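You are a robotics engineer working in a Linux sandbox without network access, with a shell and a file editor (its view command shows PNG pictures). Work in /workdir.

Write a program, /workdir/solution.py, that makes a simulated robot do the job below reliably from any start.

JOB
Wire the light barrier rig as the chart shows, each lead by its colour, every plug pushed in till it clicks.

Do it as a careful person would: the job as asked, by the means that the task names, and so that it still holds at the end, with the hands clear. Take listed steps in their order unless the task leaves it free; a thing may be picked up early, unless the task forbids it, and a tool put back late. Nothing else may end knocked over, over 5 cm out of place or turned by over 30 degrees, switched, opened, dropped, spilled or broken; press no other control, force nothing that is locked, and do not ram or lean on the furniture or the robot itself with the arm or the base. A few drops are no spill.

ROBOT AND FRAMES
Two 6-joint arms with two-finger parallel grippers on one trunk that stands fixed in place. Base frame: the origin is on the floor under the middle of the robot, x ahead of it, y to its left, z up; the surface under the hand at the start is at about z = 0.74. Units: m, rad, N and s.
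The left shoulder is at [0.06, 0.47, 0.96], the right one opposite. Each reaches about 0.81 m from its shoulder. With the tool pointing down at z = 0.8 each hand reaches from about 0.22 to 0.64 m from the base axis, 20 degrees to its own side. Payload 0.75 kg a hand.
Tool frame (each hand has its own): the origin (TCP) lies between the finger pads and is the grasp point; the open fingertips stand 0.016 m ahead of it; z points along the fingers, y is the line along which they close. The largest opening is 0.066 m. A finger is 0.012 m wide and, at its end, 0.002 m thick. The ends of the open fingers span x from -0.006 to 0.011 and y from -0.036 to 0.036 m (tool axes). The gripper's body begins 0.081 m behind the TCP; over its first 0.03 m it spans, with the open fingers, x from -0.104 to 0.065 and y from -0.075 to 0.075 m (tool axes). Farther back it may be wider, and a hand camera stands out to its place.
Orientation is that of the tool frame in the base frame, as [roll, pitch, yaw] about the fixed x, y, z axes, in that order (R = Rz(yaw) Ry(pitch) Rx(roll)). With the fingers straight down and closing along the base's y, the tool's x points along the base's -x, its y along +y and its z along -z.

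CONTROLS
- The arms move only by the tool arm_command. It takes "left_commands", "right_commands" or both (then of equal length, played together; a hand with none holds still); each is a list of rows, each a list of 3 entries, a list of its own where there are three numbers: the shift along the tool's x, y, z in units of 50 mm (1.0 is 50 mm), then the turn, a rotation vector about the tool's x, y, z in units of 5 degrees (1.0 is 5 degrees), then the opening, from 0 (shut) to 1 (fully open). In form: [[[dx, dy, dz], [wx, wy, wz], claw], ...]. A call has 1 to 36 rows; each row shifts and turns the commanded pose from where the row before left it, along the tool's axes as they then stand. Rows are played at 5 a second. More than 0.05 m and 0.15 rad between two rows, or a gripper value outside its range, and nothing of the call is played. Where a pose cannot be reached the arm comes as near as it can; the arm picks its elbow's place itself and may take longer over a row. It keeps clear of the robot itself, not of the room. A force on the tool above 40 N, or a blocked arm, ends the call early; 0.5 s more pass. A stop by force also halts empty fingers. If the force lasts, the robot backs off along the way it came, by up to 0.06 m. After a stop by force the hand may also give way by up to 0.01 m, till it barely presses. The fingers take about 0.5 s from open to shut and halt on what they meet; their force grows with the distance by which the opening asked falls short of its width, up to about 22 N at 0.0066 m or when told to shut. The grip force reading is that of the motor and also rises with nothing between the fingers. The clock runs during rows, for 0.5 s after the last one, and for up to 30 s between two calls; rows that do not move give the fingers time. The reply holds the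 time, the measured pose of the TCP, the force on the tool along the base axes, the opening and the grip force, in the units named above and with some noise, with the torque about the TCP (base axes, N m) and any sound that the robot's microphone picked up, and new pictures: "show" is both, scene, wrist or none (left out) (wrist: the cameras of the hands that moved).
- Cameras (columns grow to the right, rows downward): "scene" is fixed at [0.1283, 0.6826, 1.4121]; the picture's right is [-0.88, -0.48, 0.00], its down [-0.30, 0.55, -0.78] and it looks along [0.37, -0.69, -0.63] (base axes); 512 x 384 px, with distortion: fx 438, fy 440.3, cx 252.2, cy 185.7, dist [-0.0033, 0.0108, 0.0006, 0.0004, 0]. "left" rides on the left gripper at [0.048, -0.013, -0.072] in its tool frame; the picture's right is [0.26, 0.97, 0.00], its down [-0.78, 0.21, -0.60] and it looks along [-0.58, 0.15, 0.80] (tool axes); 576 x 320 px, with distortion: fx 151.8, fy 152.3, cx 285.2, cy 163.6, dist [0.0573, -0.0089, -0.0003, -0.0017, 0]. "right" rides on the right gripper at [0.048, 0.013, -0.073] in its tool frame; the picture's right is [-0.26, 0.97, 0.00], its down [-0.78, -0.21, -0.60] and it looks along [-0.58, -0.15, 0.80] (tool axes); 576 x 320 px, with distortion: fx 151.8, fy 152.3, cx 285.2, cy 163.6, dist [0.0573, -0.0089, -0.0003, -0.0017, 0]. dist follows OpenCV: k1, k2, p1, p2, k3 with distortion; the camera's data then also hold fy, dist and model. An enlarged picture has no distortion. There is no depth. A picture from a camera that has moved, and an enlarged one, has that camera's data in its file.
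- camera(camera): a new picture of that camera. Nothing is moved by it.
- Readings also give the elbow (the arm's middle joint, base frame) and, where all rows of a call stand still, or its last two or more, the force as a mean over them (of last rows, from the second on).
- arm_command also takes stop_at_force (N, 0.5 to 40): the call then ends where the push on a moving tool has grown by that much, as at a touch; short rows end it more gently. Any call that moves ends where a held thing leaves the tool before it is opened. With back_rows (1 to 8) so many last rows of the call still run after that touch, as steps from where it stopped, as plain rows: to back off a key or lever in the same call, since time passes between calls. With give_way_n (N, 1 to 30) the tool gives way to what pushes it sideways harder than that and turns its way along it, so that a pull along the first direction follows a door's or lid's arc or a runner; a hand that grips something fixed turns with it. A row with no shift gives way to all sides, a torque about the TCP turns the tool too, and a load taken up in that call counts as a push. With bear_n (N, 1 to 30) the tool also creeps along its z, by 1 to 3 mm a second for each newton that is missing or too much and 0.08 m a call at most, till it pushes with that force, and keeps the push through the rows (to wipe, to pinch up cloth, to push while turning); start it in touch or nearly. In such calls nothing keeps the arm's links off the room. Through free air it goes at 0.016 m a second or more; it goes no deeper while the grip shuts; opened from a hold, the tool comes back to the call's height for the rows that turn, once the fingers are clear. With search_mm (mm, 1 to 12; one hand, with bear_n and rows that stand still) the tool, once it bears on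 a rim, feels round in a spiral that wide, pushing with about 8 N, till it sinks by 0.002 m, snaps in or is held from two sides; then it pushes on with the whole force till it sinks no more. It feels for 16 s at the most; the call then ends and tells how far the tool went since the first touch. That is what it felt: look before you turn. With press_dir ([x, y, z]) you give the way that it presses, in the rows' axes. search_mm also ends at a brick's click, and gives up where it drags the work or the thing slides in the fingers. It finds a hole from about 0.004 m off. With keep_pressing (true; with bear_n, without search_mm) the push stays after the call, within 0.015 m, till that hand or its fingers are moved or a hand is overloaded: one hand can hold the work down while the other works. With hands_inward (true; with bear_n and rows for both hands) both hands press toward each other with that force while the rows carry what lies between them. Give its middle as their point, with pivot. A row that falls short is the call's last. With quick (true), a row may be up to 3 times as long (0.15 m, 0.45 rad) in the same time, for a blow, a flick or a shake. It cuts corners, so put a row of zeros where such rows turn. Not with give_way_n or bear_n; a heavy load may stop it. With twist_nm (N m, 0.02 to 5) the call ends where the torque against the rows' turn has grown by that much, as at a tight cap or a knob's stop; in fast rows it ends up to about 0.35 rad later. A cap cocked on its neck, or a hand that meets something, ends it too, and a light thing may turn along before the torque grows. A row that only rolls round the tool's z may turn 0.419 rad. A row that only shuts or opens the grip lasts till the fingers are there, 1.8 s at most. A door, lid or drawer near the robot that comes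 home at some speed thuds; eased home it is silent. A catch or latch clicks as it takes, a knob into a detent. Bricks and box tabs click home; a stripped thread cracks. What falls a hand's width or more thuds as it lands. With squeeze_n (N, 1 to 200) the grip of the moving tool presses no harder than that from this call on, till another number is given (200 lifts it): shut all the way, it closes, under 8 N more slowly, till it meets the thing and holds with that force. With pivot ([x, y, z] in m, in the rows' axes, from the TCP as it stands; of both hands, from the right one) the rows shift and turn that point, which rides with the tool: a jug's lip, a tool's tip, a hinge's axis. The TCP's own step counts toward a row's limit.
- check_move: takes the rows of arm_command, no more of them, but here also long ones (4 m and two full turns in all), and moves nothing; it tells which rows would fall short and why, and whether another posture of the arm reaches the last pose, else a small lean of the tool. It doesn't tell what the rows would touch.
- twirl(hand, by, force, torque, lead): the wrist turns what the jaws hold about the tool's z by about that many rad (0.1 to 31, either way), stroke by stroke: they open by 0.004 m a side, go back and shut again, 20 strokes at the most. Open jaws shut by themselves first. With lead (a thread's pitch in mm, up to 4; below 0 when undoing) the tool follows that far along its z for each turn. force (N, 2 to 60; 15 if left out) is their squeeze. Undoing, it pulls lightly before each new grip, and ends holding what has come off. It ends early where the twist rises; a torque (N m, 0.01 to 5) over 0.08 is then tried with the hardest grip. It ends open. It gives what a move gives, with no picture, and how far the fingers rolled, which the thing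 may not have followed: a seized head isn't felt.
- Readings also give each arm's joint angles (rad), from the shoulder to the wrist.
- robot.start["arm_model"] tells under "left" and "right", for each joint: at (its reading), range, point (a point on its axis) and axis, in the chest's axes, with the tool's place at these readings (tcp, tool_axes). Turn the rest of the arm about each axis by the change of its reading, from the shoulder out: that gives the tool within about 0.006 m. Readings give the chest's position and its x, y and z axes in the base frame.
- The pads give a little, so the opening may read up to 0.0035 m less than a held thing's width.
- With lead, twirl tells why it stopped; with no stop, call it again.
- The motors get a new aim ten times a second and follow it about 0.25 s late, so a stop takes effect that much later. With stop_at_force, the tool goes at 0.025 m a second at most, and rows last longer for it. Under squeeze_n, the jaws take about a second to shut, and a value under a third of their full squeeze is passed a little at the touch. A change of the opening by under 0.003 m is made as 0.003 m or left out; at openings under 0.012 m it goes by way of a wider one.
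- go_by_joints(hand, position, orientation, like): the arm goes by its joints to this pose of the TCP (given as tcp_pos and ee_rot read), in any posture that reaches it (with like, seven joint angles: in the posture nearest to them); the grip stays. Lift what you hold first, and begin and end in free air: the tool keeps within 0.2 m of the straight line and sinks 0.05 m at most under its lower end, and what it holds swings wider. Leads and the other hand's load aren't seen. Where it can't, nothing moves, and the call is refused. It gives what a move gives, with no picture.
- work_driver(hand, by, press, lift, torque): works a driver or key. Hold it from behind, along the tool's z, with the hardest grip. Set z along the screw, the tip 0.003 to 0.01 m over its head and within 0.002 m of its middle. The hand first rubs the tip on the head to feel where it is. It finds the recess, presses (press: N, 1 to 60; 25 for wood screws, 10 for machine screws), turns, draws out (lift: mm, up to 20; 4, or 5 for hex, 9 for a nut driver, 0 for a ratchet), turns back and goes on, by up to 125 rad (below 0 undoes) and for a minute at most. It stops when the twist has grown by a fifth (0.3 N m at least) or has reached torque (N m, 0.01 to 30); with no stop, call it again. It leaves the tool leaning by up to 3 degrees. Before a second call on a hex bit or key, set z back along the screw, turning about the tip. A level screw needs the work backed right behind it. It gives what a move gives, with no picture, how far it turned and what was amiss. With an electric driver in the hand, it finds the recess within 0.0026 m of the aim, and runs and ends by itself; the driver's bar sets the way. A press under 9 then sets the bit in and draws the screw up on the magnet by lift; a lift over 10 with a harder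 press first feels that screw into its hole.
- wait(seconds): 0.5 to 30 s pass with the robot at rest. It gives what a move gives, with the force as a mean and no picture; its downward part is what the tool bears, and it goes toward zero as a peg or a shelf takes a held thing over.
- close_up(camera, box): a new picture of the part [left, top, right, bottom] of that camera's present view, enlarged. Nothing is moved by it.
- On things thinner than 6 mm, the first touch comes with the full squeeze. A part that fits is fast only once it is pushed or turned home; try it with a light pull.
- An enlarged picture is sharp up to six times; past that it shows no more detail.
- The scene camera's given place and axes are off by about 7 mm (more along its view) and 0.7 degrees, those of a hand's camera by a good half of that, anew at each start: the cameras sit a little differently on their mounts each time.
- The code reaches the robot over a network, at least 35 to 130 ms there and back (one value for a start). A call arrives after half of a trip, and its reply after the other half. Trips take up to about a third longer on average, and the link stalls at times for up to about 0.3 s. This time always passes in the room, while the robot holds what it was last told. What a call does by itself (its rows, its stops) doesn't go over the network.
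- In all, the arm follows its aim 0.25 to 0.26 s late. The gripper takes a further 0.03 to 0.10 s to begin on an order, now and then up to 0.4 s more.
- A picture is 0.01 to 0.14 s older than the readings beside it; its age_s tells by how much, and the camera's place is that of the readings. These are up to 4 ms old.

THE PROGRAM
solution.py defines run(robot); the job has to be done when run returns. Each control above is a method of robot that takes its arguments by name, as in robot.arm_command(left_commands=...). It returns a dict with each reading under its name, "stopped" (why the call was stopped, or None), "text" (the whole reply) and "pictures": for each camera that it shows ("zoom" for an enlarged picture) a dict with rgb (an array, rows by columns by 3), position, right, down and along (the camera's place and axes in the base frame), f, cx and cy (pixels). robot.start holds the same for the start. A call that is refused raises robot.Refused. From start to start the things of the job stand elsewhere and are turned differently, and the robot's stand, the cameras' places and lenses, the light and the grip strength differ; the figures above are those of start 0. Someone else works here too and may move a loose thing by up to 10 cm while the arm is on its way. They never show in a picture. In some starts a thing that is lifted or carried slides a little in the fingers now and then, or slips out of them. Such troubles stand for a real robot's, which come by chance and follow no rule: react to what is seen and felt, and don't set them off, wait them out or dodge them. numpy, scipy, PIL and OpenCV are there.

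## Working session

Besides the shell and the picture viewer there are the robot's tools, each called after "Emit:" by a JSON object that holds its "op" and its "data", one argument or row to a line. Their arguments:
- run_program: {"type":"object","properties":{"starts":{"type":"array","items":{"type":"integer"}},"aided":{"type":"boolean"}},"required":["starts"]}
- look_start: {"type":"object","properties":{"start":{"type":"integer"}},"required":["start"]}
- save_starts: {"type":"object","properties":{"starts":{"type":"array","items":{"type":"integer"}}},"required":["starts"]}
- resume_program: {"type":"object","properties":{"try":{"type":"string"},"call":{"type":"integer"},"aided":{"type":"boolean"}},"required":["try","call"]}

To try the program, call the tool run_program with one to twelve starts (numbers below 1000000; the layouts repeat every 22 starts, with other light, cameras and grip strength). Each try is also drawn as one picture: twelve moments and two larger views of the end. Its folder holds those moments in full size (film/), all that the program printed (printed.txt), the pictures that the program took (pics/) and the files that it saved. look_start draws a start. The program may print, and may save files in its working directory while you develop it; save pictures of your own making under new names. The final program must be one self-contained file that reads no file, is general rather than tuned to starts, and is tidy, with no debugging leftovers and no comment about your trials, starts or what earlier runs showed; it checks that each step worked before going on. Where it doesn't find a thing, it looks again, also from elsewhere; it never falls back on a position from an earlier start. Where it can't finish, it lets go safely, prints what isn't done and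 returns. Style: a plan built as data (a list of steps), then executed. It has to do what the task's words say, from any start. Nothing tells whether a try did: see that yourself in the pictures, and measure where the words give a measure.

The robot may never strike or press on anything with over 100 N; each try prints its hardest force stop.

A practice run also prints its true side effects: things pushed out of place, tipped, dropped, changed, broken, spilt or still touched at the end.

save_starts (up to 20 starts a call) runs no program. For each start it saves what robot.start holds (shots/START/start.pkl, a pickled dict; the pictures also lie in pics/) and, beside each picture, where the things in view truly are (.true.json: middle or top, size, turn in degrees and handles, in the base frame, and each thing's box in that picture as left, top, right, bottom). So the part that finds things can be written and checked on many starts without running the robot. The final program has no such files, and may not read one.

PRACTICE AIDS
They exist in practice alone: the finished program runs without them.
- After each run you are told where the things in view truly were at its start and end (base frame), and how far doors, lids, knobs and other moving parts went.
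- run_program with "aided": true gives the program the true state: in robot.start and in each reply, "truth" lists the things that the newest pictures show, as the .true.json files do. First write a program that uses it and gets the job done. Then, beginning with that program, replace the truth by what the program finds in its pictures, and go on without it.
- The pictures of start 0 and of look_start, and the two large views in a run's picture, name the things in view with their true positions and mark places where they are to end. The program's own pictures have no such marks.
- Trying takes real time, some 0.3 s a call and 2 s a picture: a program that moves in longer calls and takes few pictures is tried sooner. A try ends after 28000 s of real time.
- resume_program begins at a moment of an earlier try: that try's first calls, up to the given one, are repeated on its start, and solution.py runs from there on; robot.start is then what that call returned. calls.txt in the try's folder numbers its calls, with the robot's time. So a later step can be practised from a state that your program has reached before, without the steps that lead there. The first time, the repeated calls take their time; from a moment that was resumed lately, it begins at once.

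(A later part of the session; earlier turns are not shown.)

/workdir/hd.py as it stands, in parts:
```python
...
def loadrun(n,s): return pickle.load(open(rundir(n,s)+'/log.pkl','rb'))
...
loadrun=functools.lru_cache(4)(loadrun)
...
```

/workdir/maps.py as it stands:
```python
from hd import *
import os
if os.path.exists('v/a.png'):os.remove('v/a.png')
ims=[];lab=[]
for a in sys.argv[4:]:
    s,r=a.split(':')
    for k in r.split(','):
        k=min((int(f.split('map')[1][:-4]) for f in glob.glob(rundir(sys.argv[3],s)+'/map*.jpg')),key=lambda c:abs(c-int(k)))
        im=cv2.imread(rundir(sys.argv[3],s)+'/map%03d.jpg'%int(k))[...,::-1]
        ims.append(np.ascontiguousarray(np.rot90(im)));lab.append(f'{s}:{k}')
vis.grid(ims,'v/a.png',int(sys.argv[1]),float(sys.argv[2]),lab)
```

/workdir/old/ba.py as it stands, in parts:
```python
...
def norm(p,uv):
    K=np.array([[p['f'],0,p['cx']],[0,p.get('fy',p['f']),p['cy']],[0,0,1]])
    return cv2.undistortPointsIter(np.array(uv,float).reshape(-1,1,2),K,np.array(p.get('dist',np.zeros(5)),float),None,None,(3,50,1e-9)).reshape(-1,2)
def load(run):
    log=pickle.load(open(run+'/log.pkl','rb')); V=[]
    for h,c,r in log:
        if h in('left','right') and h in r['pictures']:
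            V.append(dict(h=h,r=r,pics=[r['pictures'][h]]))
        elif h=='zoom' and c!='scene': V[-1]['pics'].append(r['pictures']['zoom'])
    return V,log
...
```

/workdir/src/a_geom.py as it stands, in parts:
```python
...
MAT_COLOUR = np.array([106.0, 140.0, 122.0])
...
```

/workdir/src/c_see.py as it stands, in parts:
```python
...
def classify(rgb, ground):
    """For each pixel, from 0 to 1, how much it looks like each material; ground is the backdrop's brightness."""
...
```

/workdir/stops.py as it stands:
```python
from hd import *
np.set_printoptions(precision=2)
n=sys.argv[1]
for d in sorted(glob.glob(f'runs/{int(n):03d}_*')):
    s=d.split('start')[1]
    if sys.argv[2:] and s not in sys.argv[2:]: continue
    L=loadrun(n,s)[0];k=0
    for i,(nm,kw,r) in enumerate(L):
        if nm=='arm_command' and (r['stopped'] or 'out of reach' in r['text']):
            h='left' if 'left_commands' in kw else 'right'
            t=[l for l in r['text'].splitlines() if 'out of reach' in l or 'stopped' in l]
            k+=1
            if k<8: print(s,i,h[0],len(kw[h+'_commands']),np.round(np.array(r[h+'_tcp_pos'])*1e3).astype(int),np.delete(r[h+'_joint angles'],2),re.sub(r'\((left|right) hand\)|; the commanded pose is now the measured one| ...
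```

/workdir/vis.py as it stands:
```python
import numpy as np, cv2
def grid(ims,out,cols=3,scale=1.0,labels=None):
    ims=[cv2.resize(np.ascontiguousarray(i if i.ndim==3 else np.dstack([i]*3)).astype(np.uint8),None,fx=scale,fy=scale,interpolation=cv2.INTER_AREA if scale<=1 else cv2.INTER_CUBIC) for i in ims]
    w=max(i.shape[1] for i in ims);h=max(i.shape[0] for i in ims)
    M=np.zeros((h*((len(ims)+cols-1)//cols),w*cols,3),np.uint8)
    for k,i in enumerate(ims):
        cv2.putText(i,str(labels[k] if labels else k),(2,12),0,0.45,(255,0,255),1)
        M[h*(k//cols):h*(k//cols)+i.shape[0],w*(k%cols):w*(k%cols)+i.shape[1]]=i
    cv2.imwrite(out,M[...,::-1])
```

Emit:
{"op": "run_program", "data": {
  "starts": [87,88,89,90,93,94,95,96,98,102,107,108]
}}

```text
start 87: the program ran to its end; ended at 5335 s after 4073 calls; force stops 1, the hardest at 40 N; side effects: none; picture: runs/035_start87/film.png
truly, at the start (base frame, m): yellow lead middle [0.244, 0.31, 0.743]; yellow plug middle [0.257, 0.151, 0.747], turned 6.0 degrees; orange lead middle [0.469, -0.106, 0.765]; orange plug middle [0.361, 0.003, 0.747], turned -151.0 degrees; orange plug middle [0.398, 0.029, 0.747], turned 37.0 degrees; black lead middle [0.406, 0.343, 0.743]; black plug middle [0.347, 0.2, 0.747], turned 143.0 degrees; black plug middle [0.389, 0.182, 0.747], turned 154.0 degrees; purple lead middle [0.292, -0.306, 0.743]; purple plug middle [0.283, -0.147, 0.747], turned 167.0 degrees; purple plug middle [0.328, -0.151, 0.747], turned 3.0 degrees; wiring chart middle [0.656, 0.068, 0.873], turned -91.0 degrees
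truly, at the end (base frame, m): yellow lead middle [0.309, 0.234, 0.751]; yellow plug middle [0.445, 0.085, 0.775], turned -113.0 degrees; yellow plug middle [0.445, 0.375, 0.774], turned 92.0 degrees; orange lead middle [0.295, 0.197, 0.769]; orange plug middle [0.445, 0.255, 0.776], turned 89.0 degrees; orange plug middle [0.445, 0.133, 0.776], turned 88.0 degrees; black lead middle [0.176, 0.153, 0.724]; black plug middle [0.27, 0.11, 0.748], turned -3.0 degrees; black plug middle [0.123, 0.183, 0.542], turned 46.0 degrees; purple lead middle [0.291, -0.307, 0.743]; purple plug middle [0.283, -0.147, 0.747], turned 159.0 degrees; purple plug middle [0.328, -0.153, 0.747], turned -5.0 degrees

start 88: the program ran to its end; ended at 649 s after 568 calls; force stops 1, the hardest at 40 N; side effects: none; picture: runs/035_start88/film.png
truly, at the start (base frame, m): yellow lead middle [0.324, 0.308, 0.743]; yellow plug middle [0.316, 0.149, 0.747], turned 178.0 degrees; yellow plug middle [0.362, 0.153, 0.747], turned 16.0 degrees; orange lead middle [0.36, -0.143, 0.748]; orange plug middle [0.373, 0.012, 0.747], turned 164.0 degrees; orange plug middle [0.418, 0.004, 0.747], turned -7.0 degrees; black lead middle [0.468, 0.329, 0.743]; black plug middle [0.477, 0.169, 0.747], turned 180.0 degrees; black plug middle [0.522, 0.179, 0.747], turned -176.0 degrees; purple lead middle [0.415, -0.232, 0.743]; purple plug middle [0.32, -0.104, 0.747], turned -158.0 degrees; purple plug middle [0.36, -0.082, 0.747], turned 36.0 degrees; wiring chart middle [0.739, 0.058, 0.873], turned -88.0 degrees
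truly, at the end (base frame, m): yellow lead middle [0.408, 0.178, 0.754]; yellow plug middle [0.545, 0.034, 0.776], turned 94.0 degrees; yellow plug middle [0.545, 0.325, 0.776], turned 100.0 degrees; orange lead middle [0.393, 0.16, 0.756]; orange plug middle [0.545, 0.205, 0.775], turned -81.0 degrees; orange plug middle [0.545, 0.082, 0.775], turned 82.0 degrees; black lead middle [0.396, -0.087, 0.756]; black plug middle [0.544, -0.183, 0.776], turned -97.0 degrees; black plug middle [0.545, -0.061, 0.776], turned -86.0 degrees; purple lead middle [0.409, -0.156, 0.753]; purple plug middle [0.545, -0.014, 0.777], turned 96.0 degrees; purple plug middle [0.545, -0.305, 0.776], turned -89.0 degrees

start 89: the program ran to its end; ended at 718 s after 625 calls; force stops 0; side effects: none; picture: runs/035_start89/film.png
truly, at the start (base frame, m): yellow lead middle [0.246, 0.322, 0.743]; yellow plug middle [0.285, 0.167, 0.747], turned -163.0 degrees; yellow plug middle [0.327, 0.185, 0.747], turned 32.0 degrees; orange lead middle [0.357, -0.259, 0.744]; orange plug middle [0.425, -0.113, 0.748], turned 164.0 degrees; orange plug middle [0.452, -0.135, 0.748], turned -35.0 degrees; black lead middle [0.432, 0.205, 0.743]; black plug middle [0.437, 0.045, 0.747], turned 179.0 degrees; black plug middle [0.482, 0.053, 0.747], turned -178.0 degrees; purple lead middle [0.363, -0.114, 0.743]; purple plug middle [0.274, 0.019, 0.747], turned -160.0 degrees; purple plug middle [0.316, 0.039, 0.747], turned -155.0 degrees
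truly, at the end (base frame, m): yellow lead middle [0.358, 0.18, 0.753]; yellow plug middle [0.495, 0.034, 0.775], turned -137.0 degrees; yellow plug middle [0.495, 0.325, 0.776], turned 78.0 degrees; orange lead middle [0.347, 0.172, 0.755]; orange plug middle [0.495, 0.205, 0.776], turned 87.0 degrees; orange plug middle [0.495, 0.082, 0.776], turned 86.0 degrees; black lead middle [0.341, -0.108, 0.756]; black plug middle [0.495, -0.185, 0.776], turned -103.0 degrees; black plug middle [0.494, -0.06, 0.776], turned 90.0 degrees; purple lead middle [0.403, -0.152, 0.756]; purple plug middle [0.495, -0.014, 0.776], turned 88.0 degrees; purple plug middle [0.495, -0.303, 0.776], turned -91.0 degrees

start 90: the program ran to its end; ended at 561 s after 511 calls; force stops 0; side effects: none; picture: runs/035_start90/film.png
truly, at the start (base frame, m): yellow lead middle [0.274, 0.247, 0.743]; yellow plug middle [0.266, 0.087, 0.747], turned 178.0 degrees; yellow plug middle [0.312, 0.091, 0.747], turned 15.0 degrees; orange lead middle [0.311, -0.272, 0.745]; orange plug middle [0.38, -0.125, 0.747], turned -33.0 degrees; orange plug middle [0.417, -0.154, 0.747], turned -35.0 degrees; black lead middle [0.339, 0.178, 0.743]; black plug middle [0.369, 0.019, 0.747], turned -161.0 degrees; black plug middle [0.405, 0.047, 0.747], turned -145.0 degrees; purple lead middle [0.298, -0.263, 0.744]; purple plug middle [0.276, -0.099, 0.747], turned 12.0 degrees; purple plug middle [0.317, -0.111, 0.747], turned 6.0 degrees; wiring chart middle [0.68, 0.01, 0.873], turned -89.0 degrees
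truly, at the end (base frame, m): yellow lead middle [0.445, 0.185, 0.754]; yellow plug middle [0.495, 0.325, 0.776], turned 86.0 degrees; orange lead middle [0.423, 0.066, 0.771]; orange plug middle [0.494, 0.205, 0.775], turned 100.0 degrees; orange plug middle [0.495, 0.082, 0.776], turned 91.0 degrees; black lead middle [0.402, -0.039, 0.764]; black plug middle [0.495, -0.185, 0.776], turned 96.0 degrees; black plug middle [0.495, -0.062, 0.776], turned -91.0 degrees; purple lead middle [0.408, -0.116, 0.763]; purple plug middle [0.495, -0.303, 0.776], turned 84.0 degrees

start 93: the program ran to its end; ended at 1725 s after 1521 calls; force stops 1, the hardest at 40 N; side effects: yellow lead b on the floor; yellow lead a is still touched; picture: runs/035_start93/film.png
truly, at the start (base frame, m): yellow lead middle [0.296, 0.335, 0.744]; yellow plug middle [0.324, 0.178, 0.747], turned -167.0 degrees; yellow plug middle [0.368, 0.192, 0.747], turned 140.0 degrees; orange lead middle [0.402, -0.197, 0.743]; orange plug middle [0.446, -0.043, 0.747], turned 146.0 degrees; orange plug middle [0.487, -0.062, 0.747], turned 143.0 degrees; black lead middle [0.353, 0.224, 0.743]; black plug middle [0.377, 0.065, 0.747], turned 180.0 degrees; black plug middle [0.421, 0.079, 0.747], turned -174.0 degrees; purple lead middle [0.367, -0.316, 0.744]; purple plug middle [0.318, -0.163, 0.747], turned 150.0 degrees; purple plug middle [0.365, -0.157, 0.747], turned 13.0 degrees
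truly, at the end (base frame, m): yellow lead middle [0.149, 0.261, 0.035]; yellow plug middle [0.046, 0.117, 0.156], turned 91.0 degrees; yellow plug middle [0.303, 0.15, 0.008], turned 23.0 degrees; orange lead middle [0.391, 0.146, 0.756]; orange plug middle [0.545, 0.204, 0.776], turned -90.0 degrees; black lead middle [0.391, -0.123, 0.762]; black plug middle [0.544, -0.185, 0.777], turned -72.0 degrees; black plug middle [0.545, -0.062, 0.776], turned 150.0 degrees; purple lead middle [0.408, -0.157, 0.754]; purple plug middle [0.545, -0.014, 0.776], turned 88.0 degrees; purple plug middle [0.545, -0.305, 0.776], turned 92.0 degrees

start 94: the program ran to its end; ended at 560 s after 515 calls; force stops 0; side effects: none; picture: runs/035_start94/film.png
truly, at the start (base frame, m): yellow lead middle [0.358, 0.191, 0.743]; yellow plug middle [0.3, 0.043, 0.747], turned 163.0 degrees; yellow plug middle [0.344, 0.031, 0.747], turned 0.0 degrees; orange lead middle [0.357, -0.286, 0.744]; orange plug middle [0.442, -0.151, 0.747], turned -32.0 degrees; orange plug middle [0.469, -0.175, 0.747], turned 6.0 degrees; black lead middle [0.399, 0.26, 0.744]; black plug middle [0.421, 0.1, 0.747], turned 10.0 degrees; black plug middle [0.449, 0.112, 0.747], turned 12.0 degrees; purple lead middle [0.33, -0.235, 0.745]; purple plug middle [0.299, -0.077, 0.747], turned -179.0 degrees; purple plug middle [0.345, -0.077, 0.747], turned 142.0 degrees
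truly, at the end (base frame, m): yellow lead middle [0.442, 0.184, 0.753]; yellow plug middle [0.545, 0.034, 0.775], turned 94.0 degrees; yellow plug middle [0.545, 0.325, 0.776], turned 89.0 degrees; orange lead middle [0.39, 0.144, 0.754]; orange plug middle [0.545, 0.205, 0.775], turned -87.0 degrees; orange plug middle [0.545, 0.082, 0.775], turned 77.0 degrees; black lead middle [0.39, -0.116, 0.757]; black plug middle [0.545, -0.185, 0.775], turned -92.0 degrees; black plug middle [0.545, -0.062, 0.776], turned -90.0 degrees; purple lead middle [0.409, -0.16, 0.752]; purple plug middle [0.545, -0.014, 0.775], turned 87.0 degrees; purple plug middle [0.545, -0.305, 0.775], turned -80.0 degrees

start 95: the program ran to its end; ended at 674 s after 592 calls; force stops 0; side effects: none; picture: runs/035_start95/film.png
truly, at the start (base frame, m): yellow lead middle [0.46, 0.162, 0.743]; yellow plug middle [0.362, 0.043, 0.747], turned 149.0 degrees; yellow plug middle [0.397, 0.011, 0.747], turned -27.0 degrees; orange lead middle [0.507, -0.243, 0.743]; orange plug middle [0.445, -0.101, 0.747], turned -160.0 degrees; orange plug middle [0.486, -0.082, 0.747], turned 28.0 degrees; black lead middle [0.526, 0.303, 0.744]; black plug middle [0.47, 0.155, 0.748], turned -16.0 degrees; black plug middle [0.515, 0.141, 0.747], turned 158.0 degrees; purple lead middle [0.294, -0.255, 0.743]; purple plug middle [0.333, -0.1, 0.747], turned 151.0 degrees; purple plug middle [0.375, -0.117, 0.747], turned -16.0 degrees
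truly, at the end (base frame, m): yellow lead middle [0.408, 0.181, 0.753]; yellow plug middle [0.545, 0.034, 0.775], turned 94.0 degrees; yellow plug middle [0.545, 0.325, 0.777], turned 70.0 degrees; orange lead middle [0.395, 0.165, 0.753]; orange plug middle [0.545, 0.205, 0.777], turned 93.0 degrees; orange plug middle [0.545, 0.082, 0.775], turned -71.0 degrees; black lead middle [0.39, -0.119, 0.757]; black plug middle [0.545, -0.185, 0.776], turned -86.0 degrees; black plug middle [0.545, -0.062, 0.776], turned -52.0 degrees; purple lead middle [0.408, -0.156, 0.754]; purple plug middle [0.545, -0.014, 0.776], turned 88.0 degrees; purple plug middle [0.545, -0.305, 0.776], turned 89.0 degrees

start 96: the program ran to its end; ended at 641 s after 569 calls; force stops 0; side effects: none; picture: runs/035_start96/film.png
truly, at the start (base frame, m): yellow lead middle [0.277, 0.315, 0.743]; yellow plug middle [0.276, 0.155, 0.747], turned -179.0 degrees; yellow plug middle [0.322, 0.162, 0.747], turned 29.0 degrees; orange lead middle [0.444, -0.22, 0.743]; orange plug middle [0.427, -0.061, 0.747], turned 173.0 degrees; orange plug middle [0.473, -0.063, 0.747], turned 9.0 degrees; black lead middle [0.411, 0.415, 0.743]; black plug middle [0.481, 0.271, 0.747], turned -157.0 degrees; black plug middle [0.519, 0.297, 0.747], turned -154.0 degrees; purple lead middle [0.387, -0.079, 0.743]; purple plug middle [0.42, 0.062, 0.747], turned 176.0 degrees; purple plug middle [0.465, 0.062, 0.747], turned 6.0 degrees
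truly, at the end (base frame, m): yellow lead middle [0.479, 0.285, 0.753]; yellow plug middle [0.545, 0.134, 0.776], turned -91.0 degrees; yellow plug middle [0.545, 0.425, 0.777], turned 66.0 degrees; orange lead middle [0.467, 0.156, 0.768]; orange plug middle [0.545, 0.182, 0.776], turned -90.0 degrees; orange plug middle [0.545, 0.305, 0.776], turned -90.0 degrees; black lead middle [0.392, -0.009, 0.755]; black plug middle [0.545, -0.085, 0.775], turned -96.0 degrees; black plug middle [0.545, 0.038, 0.776], turned 93.0 degrees; purple lead middle [0.415, -0.041, 0.754]; purple plug middle [0.545, 0.086, 0.776], turned -32.0 degrees; purple plug middle [0.545, -0.205, 0.775], turned 65.0 degrees

start 98: the program ran to its end; ended at 718 s after 623 calls; force stops 0; side effects: none; picture: runs/035_start98/film.png
truly, at the start (base frame, m): yellow lead middle [0.241, 0.26, 0.744]; yellow plug middle [0.219, 0.114, 0.747], turned 17.0 degrees; yellow plug middle [0.272, 0.094, 0.747], turned 6.0 degrees; orange lead middle [0.433, -0.325, 0.743]; orange plug middle [0.407, -0.167, 0.747], turned 174.0 degrees; orange plug middle [0.453, -0.166, 0.747], turned 9.0 degrees; black lead middle [0.263, 0.238, 0.748]; black plug middle [0.315, 0.096, 0.747], turned -163.0 degrees; black plug middle [0.353, 0.102, 0.747], turned -146.0 degrees; purple lead middle [0.291, -0.253, 0.743]; purple plug middle [0.244, -0.1, 0.747], turned -179.0 degrees; purple plug middle [0.289, -0.093, 0.747], turned 17.0 degrees; wiring chart middle [0.688, -0.088, 0.873], turned -86.0 degrees
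truly, at the end (base frame, m): yellow lead middle [0.367, 0.179, 0.77]; yellow plug middle [0.494, 0.325, 0.776], turned -91.0 degrees; orange lead middle [0.362, 0.101, 0.772]; orange plug middle [0.495, 0.082, 0.775], turned 92.0 degrees; orange plug middle [0.495, 0.205, 0.776], turned 91.0 degrees; black lead middle [0.383, -0.049, 0.778]; black plug middle [0.495, -0.184, 0.777], turned -98.0 degrees; black plug middle [0.495, -0.062, 0.776], turned -87.0 degrees; purple lead middle [0.394, -0.164, 0.76]; purple plug middle [0.495, -0.305, 0.777], turned 107.0 degrees

start 102: the program ran to its end; ended at 1672 s after 1418 calls; force stops 1, the hardest at 40 N; side effects: yellow lead is still touched; picture: runs/035_start102/film.png
truly, at the start (base frame, m): yellow lead middle [0.24, 0.297, 0.743]; yellow plug middle [0.215, 0.139, 0.747], turned 171.0 degrees; yellow plug middle [0.262, 0.139, 0.747], turned 9.0 degrees; orange lead middle [0.252, -0.252, 0.745]; orange plug middle [0.309, -0.112, 0.748], turned 159.0 degrees; orange plug middle [0.349, -0.119, 0.747], turned -1.0 degrees; black lead middle [0.434, 0.271, 0.743]; black plug middle [0.392, 0.122, 0.747], turned 149.0 degrees; black plug middle [0.435, 0.109, 0.747], turned 160.0 degrees; purple lead middle [0.239, -0.177, 0.745]; purple plug middle [0.218, -0.019, 0.747], turned 179.0 degrees; purple plug middle [0.262, -0.019, 0.747], turned 175.0 degrees; wiring chart middle [0.671, 0.047, 0.873], turned -85.0 degrees
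truly, at the end (base frame, m): yellow lead middle [0.221, -0.008, 0.725]; yellow plug middle [0.445, 0.034, 0.775], turned 90.0 degrees; yellow plug middle [0.13, -0.029, 0.505], turned 110.0 degrees; orange lead middle [0.295, 0.127, 0.767]; orange plug middle [0.445, 0.082, 0.776], turned -93.0 degrees; orange plug middle [0.445, 0.205, 0.776], turned -89.0 degrees; black lead middle [0.367, -0.12, 0.76]; black plug middle [0.445, -0.185, 0.777], turned -79.0 degrees; black plug middle [0.445, -0.062, 0.776], turned 90.0 degrees; purple lead middle [0.375, -0.195, 0.755]; purple plug middle [0.444, -0.013, 0.776], turned 89.0 degrees; purple plug middle [0.445, -0.305, 0.776], turned -91.0 degrees

start 107: the program ran to its end; ended at 643 s after 588 calls; force stops 0; side effects: none; picture: runs/035_start107/film.png
truly, at the start (base frame, m): yellow lead middle [0.239, 0.301, 0.743]; yellow plug middle [0.212, 0.143, 0.747], turned 171.0 degrees; yellow plug middle [0.259, 0.142, 0.747], turned 9.0 degrees; orange lead middle [0.27, -0.149, 0.743]; orange plug middle [0.275, 0.012, 0.747], turned 144.0 degrees; orange plug middle [0.314, -0.011, 0.747], turned -27.0 degrees; black lead middle [0.434, 0.369, 0.743]; black plug middle [0.394, 0.214, 0.747], turned 162.0 degrees; black plug middle [0.44, 0.209, 0.747], turned 166.0 degrees; purple lead middle [0.225, -0.27, 0.743]; purple plug middle [0.187, -0.114, 0.747], turned 178.0 degrees; purple plug middle [0.233, -0.11, 0.747], turned 14.0 degrees; wiring chart middle [0.685, 0.093, 0.873], turned -97.0 degrees
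truly, at the end (base frame, m): yellow lead middle [0.308, 0.181, 0.753]; yellow plug middle [0.445, 0.034, 0.775], turned -161.0 degrees; yellow plug middle [0.445, 0.325, 0.776], turned -90.0 degrees; orange lead middle [0.297, 0.113, 0.755]; orange plug middle [0.445, 0.205, 0.776], turned -91.0 degrees; orange plug middle [0.445, 0.082, 0.776], turned 86.0 degrees; black lead middle [0.29, -0.13, 0.756]; black plug middle [0.445, -0.185, 0.775], turned -96.0 degrees; black plug middle [0.445, -0.062, 0.777], turned -73.0 degrees; purple lead middle [0.308, -0.16, 0.756]; purple plug middle [0.445, -0.014, 0.776], turned 80.0 degrees; purple plug middle [0.445, -0.305, 0.776], turned 91.0 degrees

start 108: the program ran to its end; ended at 888 s after 746 calls; force stops 2, the hardest at 40 N; side effects: none; picture: runs/035_start108/film.png
truly, at the start (base frame, m): yellow lead middle [0.335, 0.34, 0.743]; yellow plug middle [0.246, 0.207, 0.747], turned 147.0 degrees; yellow plug middle [0.288, 0.188, 0.747], turned -15.0 degrees; orange lead middle [0.336, -0.233, 0.744]; orange plug middle [0.373, -0.084, 0.747], turned 157.0 degrees; orange plug middle [0.418, -0.089, 0.747], turned 151.0 degrees; black lead middle [0.454, 0.267, 0.744]; black plug middle [0.38, 0.14, 0.747], turned 143.0 degrees; black plug middle [0.419, 0.112, 0.747], turned -34.0 degrees; purple lead middle [0.263, -0.249, 0.744]; purple plug middle [0.245, -0.09, 0.747], turned 1.0 degrees; purple plug middle [0.291, -0.092, 0.747], turned -2.0 degrees; wiring chart middle [0.713, 0.196, 0.873], turned -93.0 degrees
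truly, at the end (base frame, m): yellow lead middle [0.358, 0.232, 0.754]; yellow plug middle [0.495, 0.084, 0.775], turned -99.0 degrees; yellow plug middle [0.495, 0.375, 0.777], turned -79.0 degrees; orange lead middle [0.43, 0.175, 0.774]; orange plug middle [0.495, 0.255, 0.776], turned -90.0 degrees; orange plug middle [0.495, 0.132, 0.776], turned 90.0 degrees; black lead middle [0.351, -0.109, 0.762]; black plug middle [0.493, -0.135, 0.776], turned -88.0 degrees; black plug middle [0.495, -0.012, 0.776], turned -96.0 degrees; purple lead middle [0.361, -0.12, 0.754]; purple plug middle [0.495, 0.036, 0.776], turned -69.0 degrees; purple plug middle [0.494, -0.257, 0.776], turned 89.0 degrees
```

```bash
cd /workdir; cp -r src old/src_035; cat > net.py <<'E'
import sys,glob,re
for n in sys.argv[1:]:
  for f in sorted(glob.glob(f'runs/{int(n):03d}_*/out.txt')):
    t=open(f).read();h=' '.join(l for l in t.splitlines() if '!!' in l)
    print(f.split('/')[1],'%d-%d'%(h.count('snap'),h.count('pop')),{k:t.count(k) for k in('TUG','SETBACK','MISS','JAM','HANGS','DOUBT','RELOOK','Traceback','Could','Not done') if k in t},re.search(r'END \[(\d+)',t).group(1))
E
python net.py 35; python stops.py 35 | grep -v left.the
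```

```text
035_start102 7-0 {'TUG': 38, 'SETBACK': 33, 'JAM': 1, 'HANGS': 1, 'Could': 8, 'Not done': 1} 1418
035_start107 8-0 {} 588
035_start108 8-0 {'TUG': 3, 'SETBACK': 5, 'JAM': 1, 'HANGS': 1, 'RELOOK': 1} 746
035_start87 4-0 {'TUG': 130, 'SETBACK': 105, 'Could': 26, 'Not done': 1} 4073
035_start88 8-0 {'TUG': 1} 568
035_start89 8-0 {'TUG': 2, 'SETBACK': 1} 625
035_start90 8-0 {'TUG': 1} 511
035_start93 6-0 {'TUG': 49, 'SETBACK': 49, 'MISS': 1, 'Could': 12, 'Not done': 1} 1521
035_start94 8-0 {'MISS': 1, 'RELOOK': 1} 515
035_start95 8-0 {'TUG': 2} 592
035_start96 8-0 {'TUG': 1} 569
035_start98 8-0 {'TUG': 2, 'SETBACK': 1, 'JAM': 1, 'HANGS': 1} 623
102 642 r 35 [404  25 925] [ 1.21  0.87  0.87 -0.87  1.36 -1.97] stopped in row 18 : the force on the tool passed its limit at 40 N 
108 418 l 22 [446 115 797] [ 0.9   0.81  1.27 -0.48  1.12  3.06] left hand out of reach, approached as far as the arm can: row 17 (row 17: joint 6 at its end (1 is at the shoulder); short by 0.003 m and 0.122 rad)
108 539 r 28 [ 337 -138  951] [ 0.89  0.11  1.84 -0.04  0.87  0.12] stopped in row 12 : the force on the tool passed its limit at 40 N 
108 542 r 20 [ 338 -148  971] [ 0.88  0.08  1.8  -0.06  0.97  0.13] stopped in row 5 : the force on the tool passed its limit at 40 N 
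108 733 r 1 [495  -9 785] [ 0.87  0.99  0.95 -0.25  0.86  1.08] stopped in row 1 : the arm was blocked
87 1065 l 21 [338 118 783] [ 0.9   0.85  1.24  0.01  1.46 -3.06] left hand out of reach, approached as far as the arm can: row 16 (row 16: joint 6 at its end (1 is at the shoulder); short by 0.003 m and 0.105 rad)
87 3552 l 2 [321  48 760] [1.   0.8  1.37 0.05 1.02 1.87] stopped in row 1 : the force on the tool passed its limit at 40 N 
88 144 r 1 [544 -12 786] [0.74 1.   0.96 0.1  0.64 0.69] stopped in row 1 : the force on the tool passed its limit at 40 N 
93 306 r 1 [556 -65 786] [ 0.72  1.02  0.86 -0.15  0.92  0.78] stopped in row 1 : the force on the tool passed its limit at 40 N 
95 331 l 1 [542  37 782] [0.72 0.95 1.07 0.06 0.59 0.74] stopped in row 1 : the arm was blocked
```

```bash
cd /workdir && python brief.py 35 87 | head -12 | cut -c1-420; grep -E "^CAL|survey" runs/035_start87/out.txt | head -9 | cut -c1-200; python brief.py 35 93 | head -9 | cut -c1-420;  python brief.py 35 102 | head -22 | cut -c1-420; python brief.py 35 108
```

```text
== 035_start87  m90 m100 m109 SIDES [1, -1, 1, -1]
4p l: m118 NOROOM TUG 66 0.00 NOROOM !fingers_have_no_room_c[123]
4p l: m132 m142 TUG 70 0.00 !no_hand_get_purple_lea[142]
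4p l: m151 NOROOM TUG 67 0.00 NOROOM !fingers_have_no_room_c[156]
4p l: m165 m175 TUG 70 0.00 !no_hand_get_purple_lea[175]
7p r: m184 NOROOM TUG 67 0.00 NOROOM !fingers_have_no_room_c[189]
7p r: m198 m208 TUG 70 0.00 !no_hand_get_purple_lea[208]
7p r: m217 NOROOM TUG 67 0.00 NOROOM !fingers_have_no_room_c[222]
7p r: m231 m241 TUG 70 0.00 !no_hand_get_purple_lea[241]
6b r: m250 L31 lay(380,-75,-25) m274 NOROOM TUG 70 0.00 NOROOM !fingers_have_no_room_c[279]
6b r: m288 m298 L37 DRAW52 lay(350,60,0) m322 NOROOM TUG 69 0.00 L0/0/0/0 PULL [283  72] [262 -59] 0.02 DRAW30 m348 NOROOM TUG 70 0.00 L0/0/-17/0 PULL [236 -37] [307  41] 0.05 DRAW15 m374 NOROOM TUG 70 0.00 NOROOM !fingers_have_no_room_c[379]
6b r: m388 m398 TUG 70 0.00 L0/30/8/0 c0.22 PULL [196 119] [289  38] 0.30 DRAW75 m420 NOROOM TUG 70 0.00 NOROOM !fingers_have_no_room_c[425]
CAL left [ -0.    6.6  -5.  -47.7 -37.8  22.1] [ 2.8  2.1 -2.1  0.3 -1.   0.1] [482.   68.7] 1.3 [41 t=35]
CAL right [-13.4  -1.6   2.4   4.7  -3.4 -33.6] [-1.7 -3.2 -0.2 -9.4 -8.7 -0.7] [472.   58.4] -0.2 [78 t=71]
 survey right yellow [ 94.9 -74.8] [[246.0, 422.0, -165]] [90 t=85]
 survey left yellow [137.7 137.6 -51.2] [[217.0, 154.0, -90], [264.0, 152.0, -98]] [100 t=97]
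 survey left purple [134.4 132.9 -40.3] [[332.0, -155.0, 82], [286.0, -151.0, 82]] [109 t=112]
 survey left purple [134.1 133.8 -41.1] [[286.0, -151.0, 82], [332.0, -155.0, 82]] [118 t=120]
 survey right purple [-57.7] [] [132 t=140]
 survey left purple [-57.7] [] [142 t=150]
 survey left purple [134.5 132.4 -39.7] [[286.0, -151.0, 82], [332.0, -155.0, 82]] [151 t=159]
== 035_start93  m89 SIDES [1, -1, 1, -1] 4p+
7p r: m137 R34 DRAW49 <snap>
6b r: m177 L31 lay(395,-60,-50) m201 R31 DRAW46 MISS <snap>
5b r: m256 L31 lay(395,0,25) <thud, thud, thud, thud> m280 R25 <40N>
3y l: m322 m332 TUG 1 0.28 !no_hand_get_yellow_lea[332]
3y l: m341 m351 TUG 1 0.28 !no_hand_get_yellow_lea[351]
3y l: m360 m370 TUG 1 0.28 !no_hand_get_yellow_lea[370]
3y l: m379 m389 TUG 1 0.28 !no_hand_get_yellow_lea[389]
0y l: m398 m408 TUG 1 0.28 !no_hand_get_yellow_lea[408]
== 035_start102  m90 SIDES [1, -1, 1, -1]
4p r: m99 R25/20/26/0 lay(395,-45,25) m122 m132 R31 <snap>
7p r: m170 m180 TUG 38 0.26 R0/20/-8/0 PULL [ 230 -105] [245  20] 0.34 DRAW75 m204 NOROOM TUG 70 0.00 R0/30/0/0 c0.06 PULL [229 -69] [ 345 -353] 0.02 DRAW45 !right_hand_cannot_reac[215]
7p r: m227 R46/30/0/0 DRAW48 lay(380,-75,-25) m254 R31 <snap>
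6b r: m294 L31 lay(395,-105,-50) m318 m328 R31 <snap>
5b r: m367 m377 TUG 29 0.33 R0/0/0/0 PULL [321 -35] [360 -17] 0.34 DRAW114+ m401 NOROOM TUG 70 0.00 R0 PULL [ 243 -149] [304 -79] 0.02 DRAW75 m425 R31 <snap>
3y l: m465 L72/0/-35/0 c0.08 DRAW87 lay(380,135,-25) m490 m500 L31 <snap>
0y l: m541 m551 TUG 32 0.30 R0/30/0/0 c0.16 PULL [191  68] [ 348 -142] 0.32 DRAW75 m574 m584 TUG 36 0.27 NOROOM !fingers_have_no_room_c[588]
0y l: m597 m607 TUG 36 0.27 NOROOM !fingers_have_no_room_c[611]
0y l: m620 m630 TUG 35 0.28 R0 PULL [237 -70] [ 344 -118] 0.34 DRAW75 <40N> ![642]
0y l: m657 m667 TUG 26 0.35 R0/0/0/0 PULL [286  -3] [317 -20] 0.42 DRAW75 m691 m701 TUG 38 0.26 !no_hand_get_yellow_lea[701]
1o l: m710 TUG 1 0.28 !no_hand_get_orange_lea[710]
1o l: m719 TUG 1 0.28 !no_hand_get_orange_lea[719]
1o l: m728 TUG 1 0.28 !no_hand_get_orange_lea[728]
1o l: m737 TUG 1 0.28 !no_hand_get_orange_lea[737]
2o l: m746 TUG 1 0.28 !no_hand_get_orange_lea[746]
2o l: m755 TUG 1 0.28 !no_hand_get_orange_lea[755]
2o l: m764 TUG 1 0.28 !no_hand_get_orange_lea[764]
2o l: m773 TUG 1 0.28 !no_hand_get_orange_lea[773] EMPTY 0 EMPTY 1 EMPTY 2 HANGS 3 JAM
0y l: m820 m830 TUG 25 0.36 !no_hand_get_yellow_lea[830]
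0y l: m839 m849 TUG 24 0.37 !no_hand_get_yellow_lea[849]
0y l: m858 m868 TUG 24 0.37 !no_hand_get_yellow_lea[868]
== 035_start108  m91 SIDES [1, -1, 1, -1]
4p l: m100 R40/20/17/0 lay(395,75,50) m123 L28 <snap>
7p r: m161 TUG 70 0.00 R0/0/0/0 PULL [ 304 -141] [ 382 -260] 0.08 DRAW45 m184 R31 DRAW86+ <snap>
6b r: m223 L31 lay(455,-45,-25) m248 R31 <snap>
5b r: m287 m297 TUG 70 0.00 NOROOM !fingers_have_no_room_c[299]
5b r: m308 TUG 70 0.00 L0/0/0/0 c0.08 PULL [385  18] [282   1] 0.05 DRAW75 m330 R28 <snap> 3y+
0y l: m413 <OUT OF REACH> !left_hand_fell_short[418]
0y l: m429 L72/20/8/0 DRAW87 lay(395,45,0) m453 L72/0/0/0 DRAW52 lay(380,90,-25) m477 L31 <snap>
1o l: m517 !lead_not_where_seen[520]
1o l: m529 R16 DRAW31 lay(395,90,50) <40N> ![539] lay(395,60,25) <40N>
1o l: m557 R72/0/0/0 DRAW127+ lay(365,90,50) m581 L25 !does_not_sit_right_in_[592] lay(425,180,0)
1o l: m607 L31 RELOOK <snap>
2o l: m648 R16 lay(365,15,-25) m672 L25 <snap> HANGS 5 <BLOCKED> JAM SEATED 8 END [746 t=888] real 1552 cpu 105
```

```bash
cd /workdir && python maps.py 3 1 35 87:90,100,118 93:177,256,280 102:465,490,551,607,701,710
```

```text
(no output)
```

View /workdir/v/a.png

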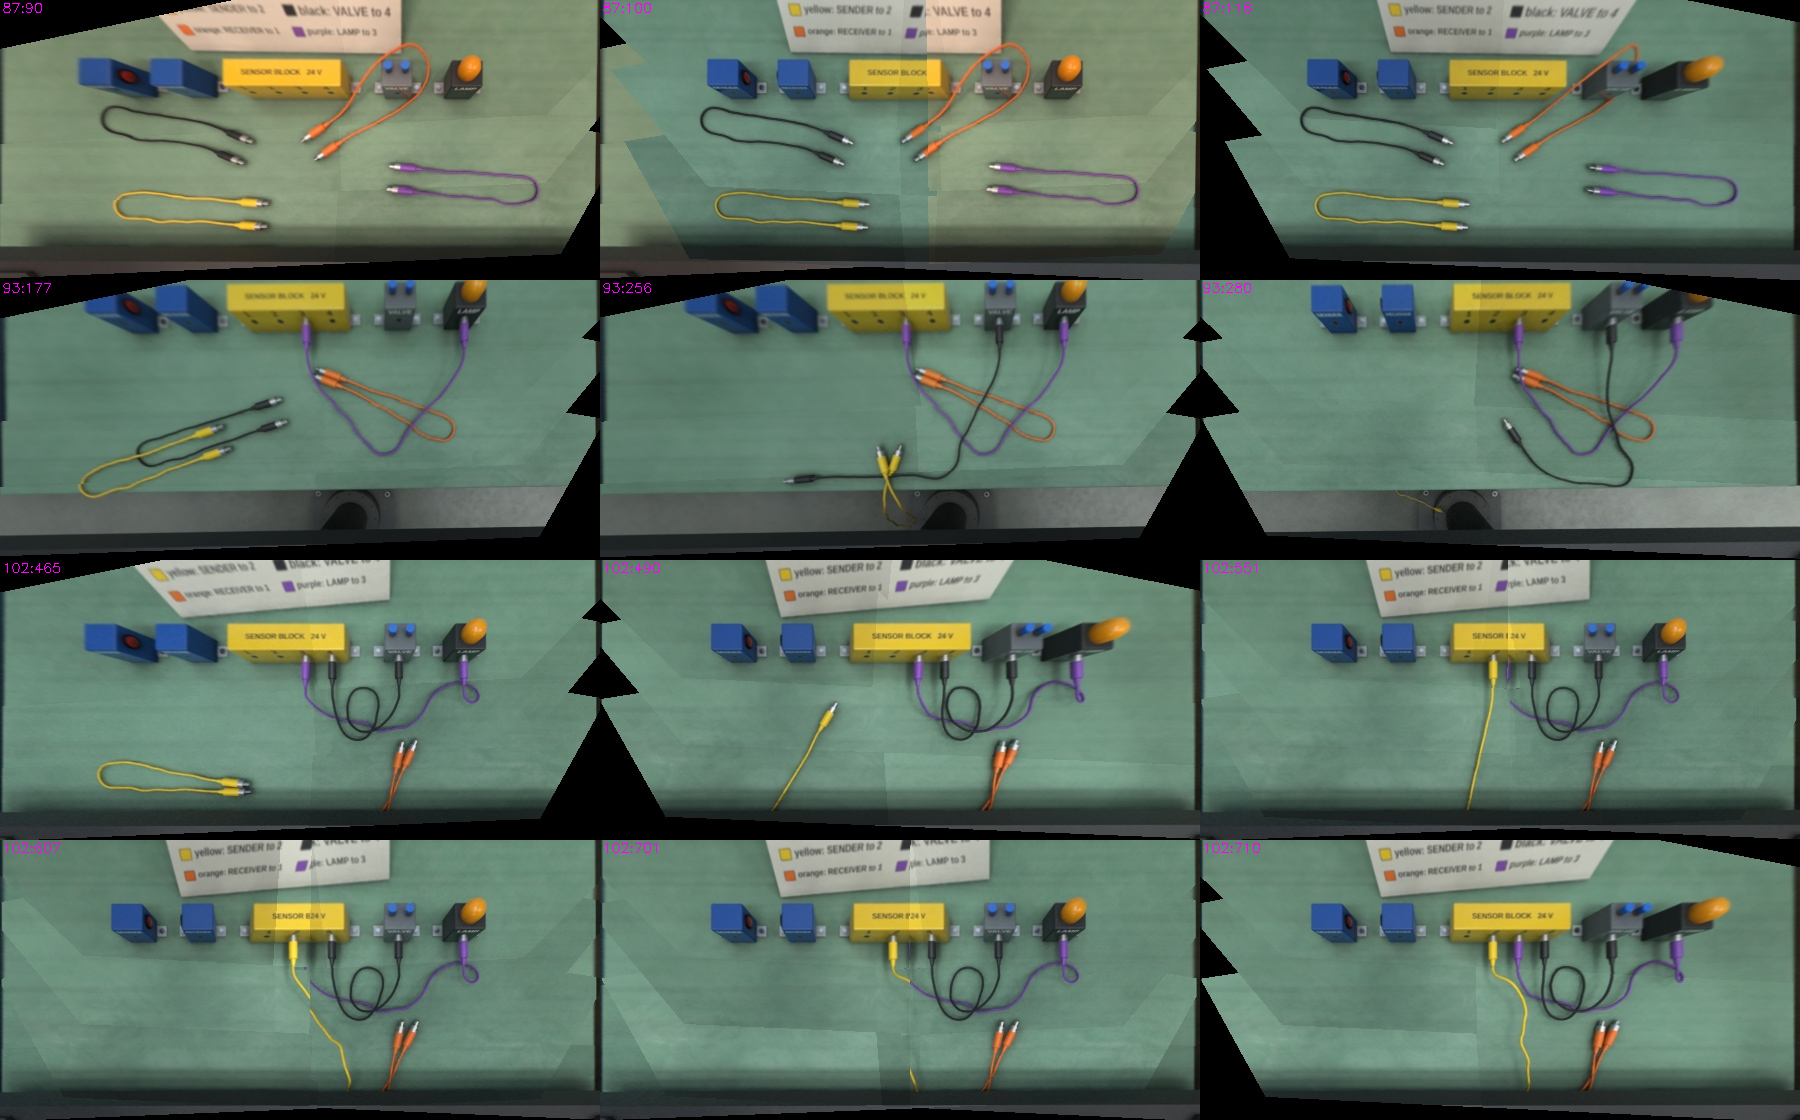

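```bash
cd /workdir && cat hd.py | head -40; cat > t19.py <<'E'
from hd import *
np.set_printoptions(precision=2,suppress=True,linewidth=200)
R=[]
for n in (27,31,32,35):
  for d in sorted(glob.glob(f'runs/{n:03d}_*')):
    s=d.split('start')[1];L=loadrun(n,s)[0]
    for h in('left','right'):
        c=[i for i,(nm,kw,r) in enumerate(L) if nm=='close_up' and kw['camera']==h and kw['box'][1]==0 and kw['box'][3]==160][:2]
        P=np.vstack([cv2.imread(glob.glob(d+'/pics/%03d_*.png'%i)[0])[::4,::4,::-1].reshape(-1,3) for i in c]).astype(np.float32)
        m=P[classify(P,255)['mat']>.1]
        hues=np.diff(np.log(P+8),axis=1);mm=P[norm(hues-np.median(hues,0),axis=1)<.1]
        R.append([int(s),len(m)/len(P),len(mm)/len(P),*(MAT_COLOUR/np.median(mm,0)),*(np.median(m,0)/np.median(mm,0) if len(m) else [0]*3)])
R=np.array(R);print(R.min(0));print(R.max(0));print(R[np.argsort(R[:,1])[:6]]);print(np.sort(np.log(R[:,3]/R[:,4]))[[0,1,2,3,-4,-3,-2,-1]],np.sort(np.log(R[:,5]/R[:,4]))[[0,1,2,3,-4,-3,-2,-1]])
print(L[0][2]['arm_model']['left']['range'])
E
python t19.py
```

```text
import pickle,glob,sys,time,copy
from vis import *
import vis
np.set_printoptions(suppress=True,linewidth=200,precision=3)
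for _f in sorted(glob.glob('/workdir/src/*.py')): exec(compile(open(_f).read(),_f,'exec'))
class Fake:
    def __init__(s,start): s.start=start
def load010(s):
    log=pickle.load(open(f'/workdir/runs/010_start{s}/log.pkl','rb'));rb=Fake(log[0][2]);arms={h:Arm(rb,h) for h in('left','right')};V={}
    for i,(h,c,r) in enumerate(log[1:],1):
        if h=='zoom': V[i]=View(r['pictures']['zoom'],arms[c])
        else:
            arms[h].reply=r
            if r['pictures']: V[i]=View(r['pictures'][h],arms[h])
    return arms,V,log
S010=[23,25,26,28,29,30,35,19,20,21,31,32]
def rundir(n,s): return f'/workdir/runs/{int(n):03d}_start{s}'
def loadrun(n,s): return pickle.load(open(rundir(n,s)+'/log.pkl','rb'))
def fitview(n,s,F):
    v=View.__new__(View);vars(v).update(F['view'])
    v.rgb=(cv2.imread(rundir(n,s)+'/pics/%03d_zoom.png'%v.call)[...,::-1]*F['gain']).astype(np.float32);return v
def dots(v,P,im=None,c=(255,0,0)):
    im=np.clip(v.rgb,0,255).astype(np.uint8).copy() if im is None else im
    for p in v.project(P): cv2.circle(im,tuple(int(x) for x in np.round(p*16)),16,c,-1,cv2.LINE_AA,4)
    return im
import functools
loadrun=functools.lru_cache(4)(loadrun)
@functools.lru_cache(64)
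def zoomfiles(n,s):
    F=sorted(glob.glob(rundir(n,s)+'/pics/*_zoom.png'),key=lambda f:int(f.split('/')[-1].split('_')[0]))
    return dict(zip([i for i,l in enumerate(loadrun(n,s)[0]) if l[0]=='close_up'],F))
def fitview(n,s,F):
    v=View.__new__(View);vars(v).update(F['view'])
    v.rgb=(cv2.imread(zoomfiles(n,s)[v.call])[...,::-1]*F['gain']).astype(np.float32);return vTraceback (most recent call last):
  File "/workdir/t19.py", line 9, in <module>
    P=np.vstack([cv2.imread(glob.glob(d+'/pics/%03d_*.png'%i)[0])[::4,::4,::-1].reshape(-1,3) for i in c]).astype(np.float32)
                            ~~~~~~~~~~~~~~~~~~~~~~~~~~~~~~~~~^^^
IndexError: list index out of range
```

```bash
cd /workdir && sed -i "s/glob.glob(d+'\/pics\/%03d_\*.png'%i)\[0\]/zoomfiles(n,s)[i]/" t19.py && python t19.py
```

```text
[45.    0.01  0.62  0.79  0.79  0.76  0.99  1.    1.  ]
[108.     0.74   0.74   1.61   1.54   1.49   1.03   1.06   1.06]
[[87.    0.01  0.66  0.93  1.09  1.2   1.03  1.06  1.06]
 [80.    0.56  0.68  0.89  1.    1.04  1.    1.01  1.01]
 [61.    0.62  0.62  0.96  1.01  1.    1.    1.    1.  ]
 [65.    0.62  0.62  0.98  0.97  0.93  1.    1.    1.  ]
 [90.    0.62  0.68  0.91  1.    1.06  1.01  1.    1.  ]
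 [83.    0.63  0.63  1.1   1.11  1.09  1.    1.    1.  ]]
[-0.16 -0.12 -0.1  -0.1   0.04  0.09  0.1   0.13] [-0.07 -0.07 -0.07 -0.07  0.04  0.06  0.06  0.09]
[[-3.05433, 3.05433], [-1.81514, 1.22173], [0.0, 0.0], [0.03491, 3.10669], [-3.05433, 3.05433], [-1.8326, 2.19911], [-3.05433, 3.05433]]
```

```bash
cd /workdir && python - <<'E'
import json,glob,numpy as np
seen={}
for f in sorted(glob.glob('shots/*/**/*.true.json',recursive=True)):
    s=int(f.split('/')[1]);T=json.load(open(f));T=T if isinstance(T,list) else T.get('things',T)
    for t in T:
        if 'chart' in t['name']: seen[s%22]=t
print(next(iter(seen.values())))
import re,pickle
face={}
for f in glob.glob('runs/03[125]_*/out.txt'):
    s=int(re.search(r'start(\d+)',f).group(1));l=[l for l in open(f) if l.startswith('CAL right')]
    if l: face[s%22]=[float(x) for x in re.findall(r'\[(.*?)\]',l[0])[2].split()]
for k in sorted(seen):
    t=seen[k];print(k,round(t['centre'][0]*1e3-face[k][0]),round(t['centre'][1]*1e3-face[k][1]),[v for a,v in t.items() if 'turn' in a or 'yaw' in a],end='; ')
E
python - <<'E'
import cv2
a=cv2.imread('/workdir/runs/035_start102/film/11_1672s.png');print(a.shape);cv2.imwrite('/workdir/v/a.png',a)
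E
```

```text
{'name': 'wiring chart', 'centre': [0.743, -0.01, 0.873], 'size': [0.42, 0.193, 0.265], 'yaw': -79.0, 'tilt': 0, 'foot_top_z': [0.74, 1.005], 'box': [312, 53, 517, 270]}
1 229 -23 [-79.0]; 2 163 2 [-89.0]; 3 204 -85 [-90.0]; 4 202 -41 [-88.0]; 10 166 -103 [-86.0]; 12 217 -62 [-80.0]; 13 200 0 [-96.0]; 14 202 38 [-85.0]; 17 190 56 [-101.0]; 19 211 80 [-97.0]; 20 196 137 [-93.0]; 21 184 10 [-91.0]; (400, 640, 3)
```

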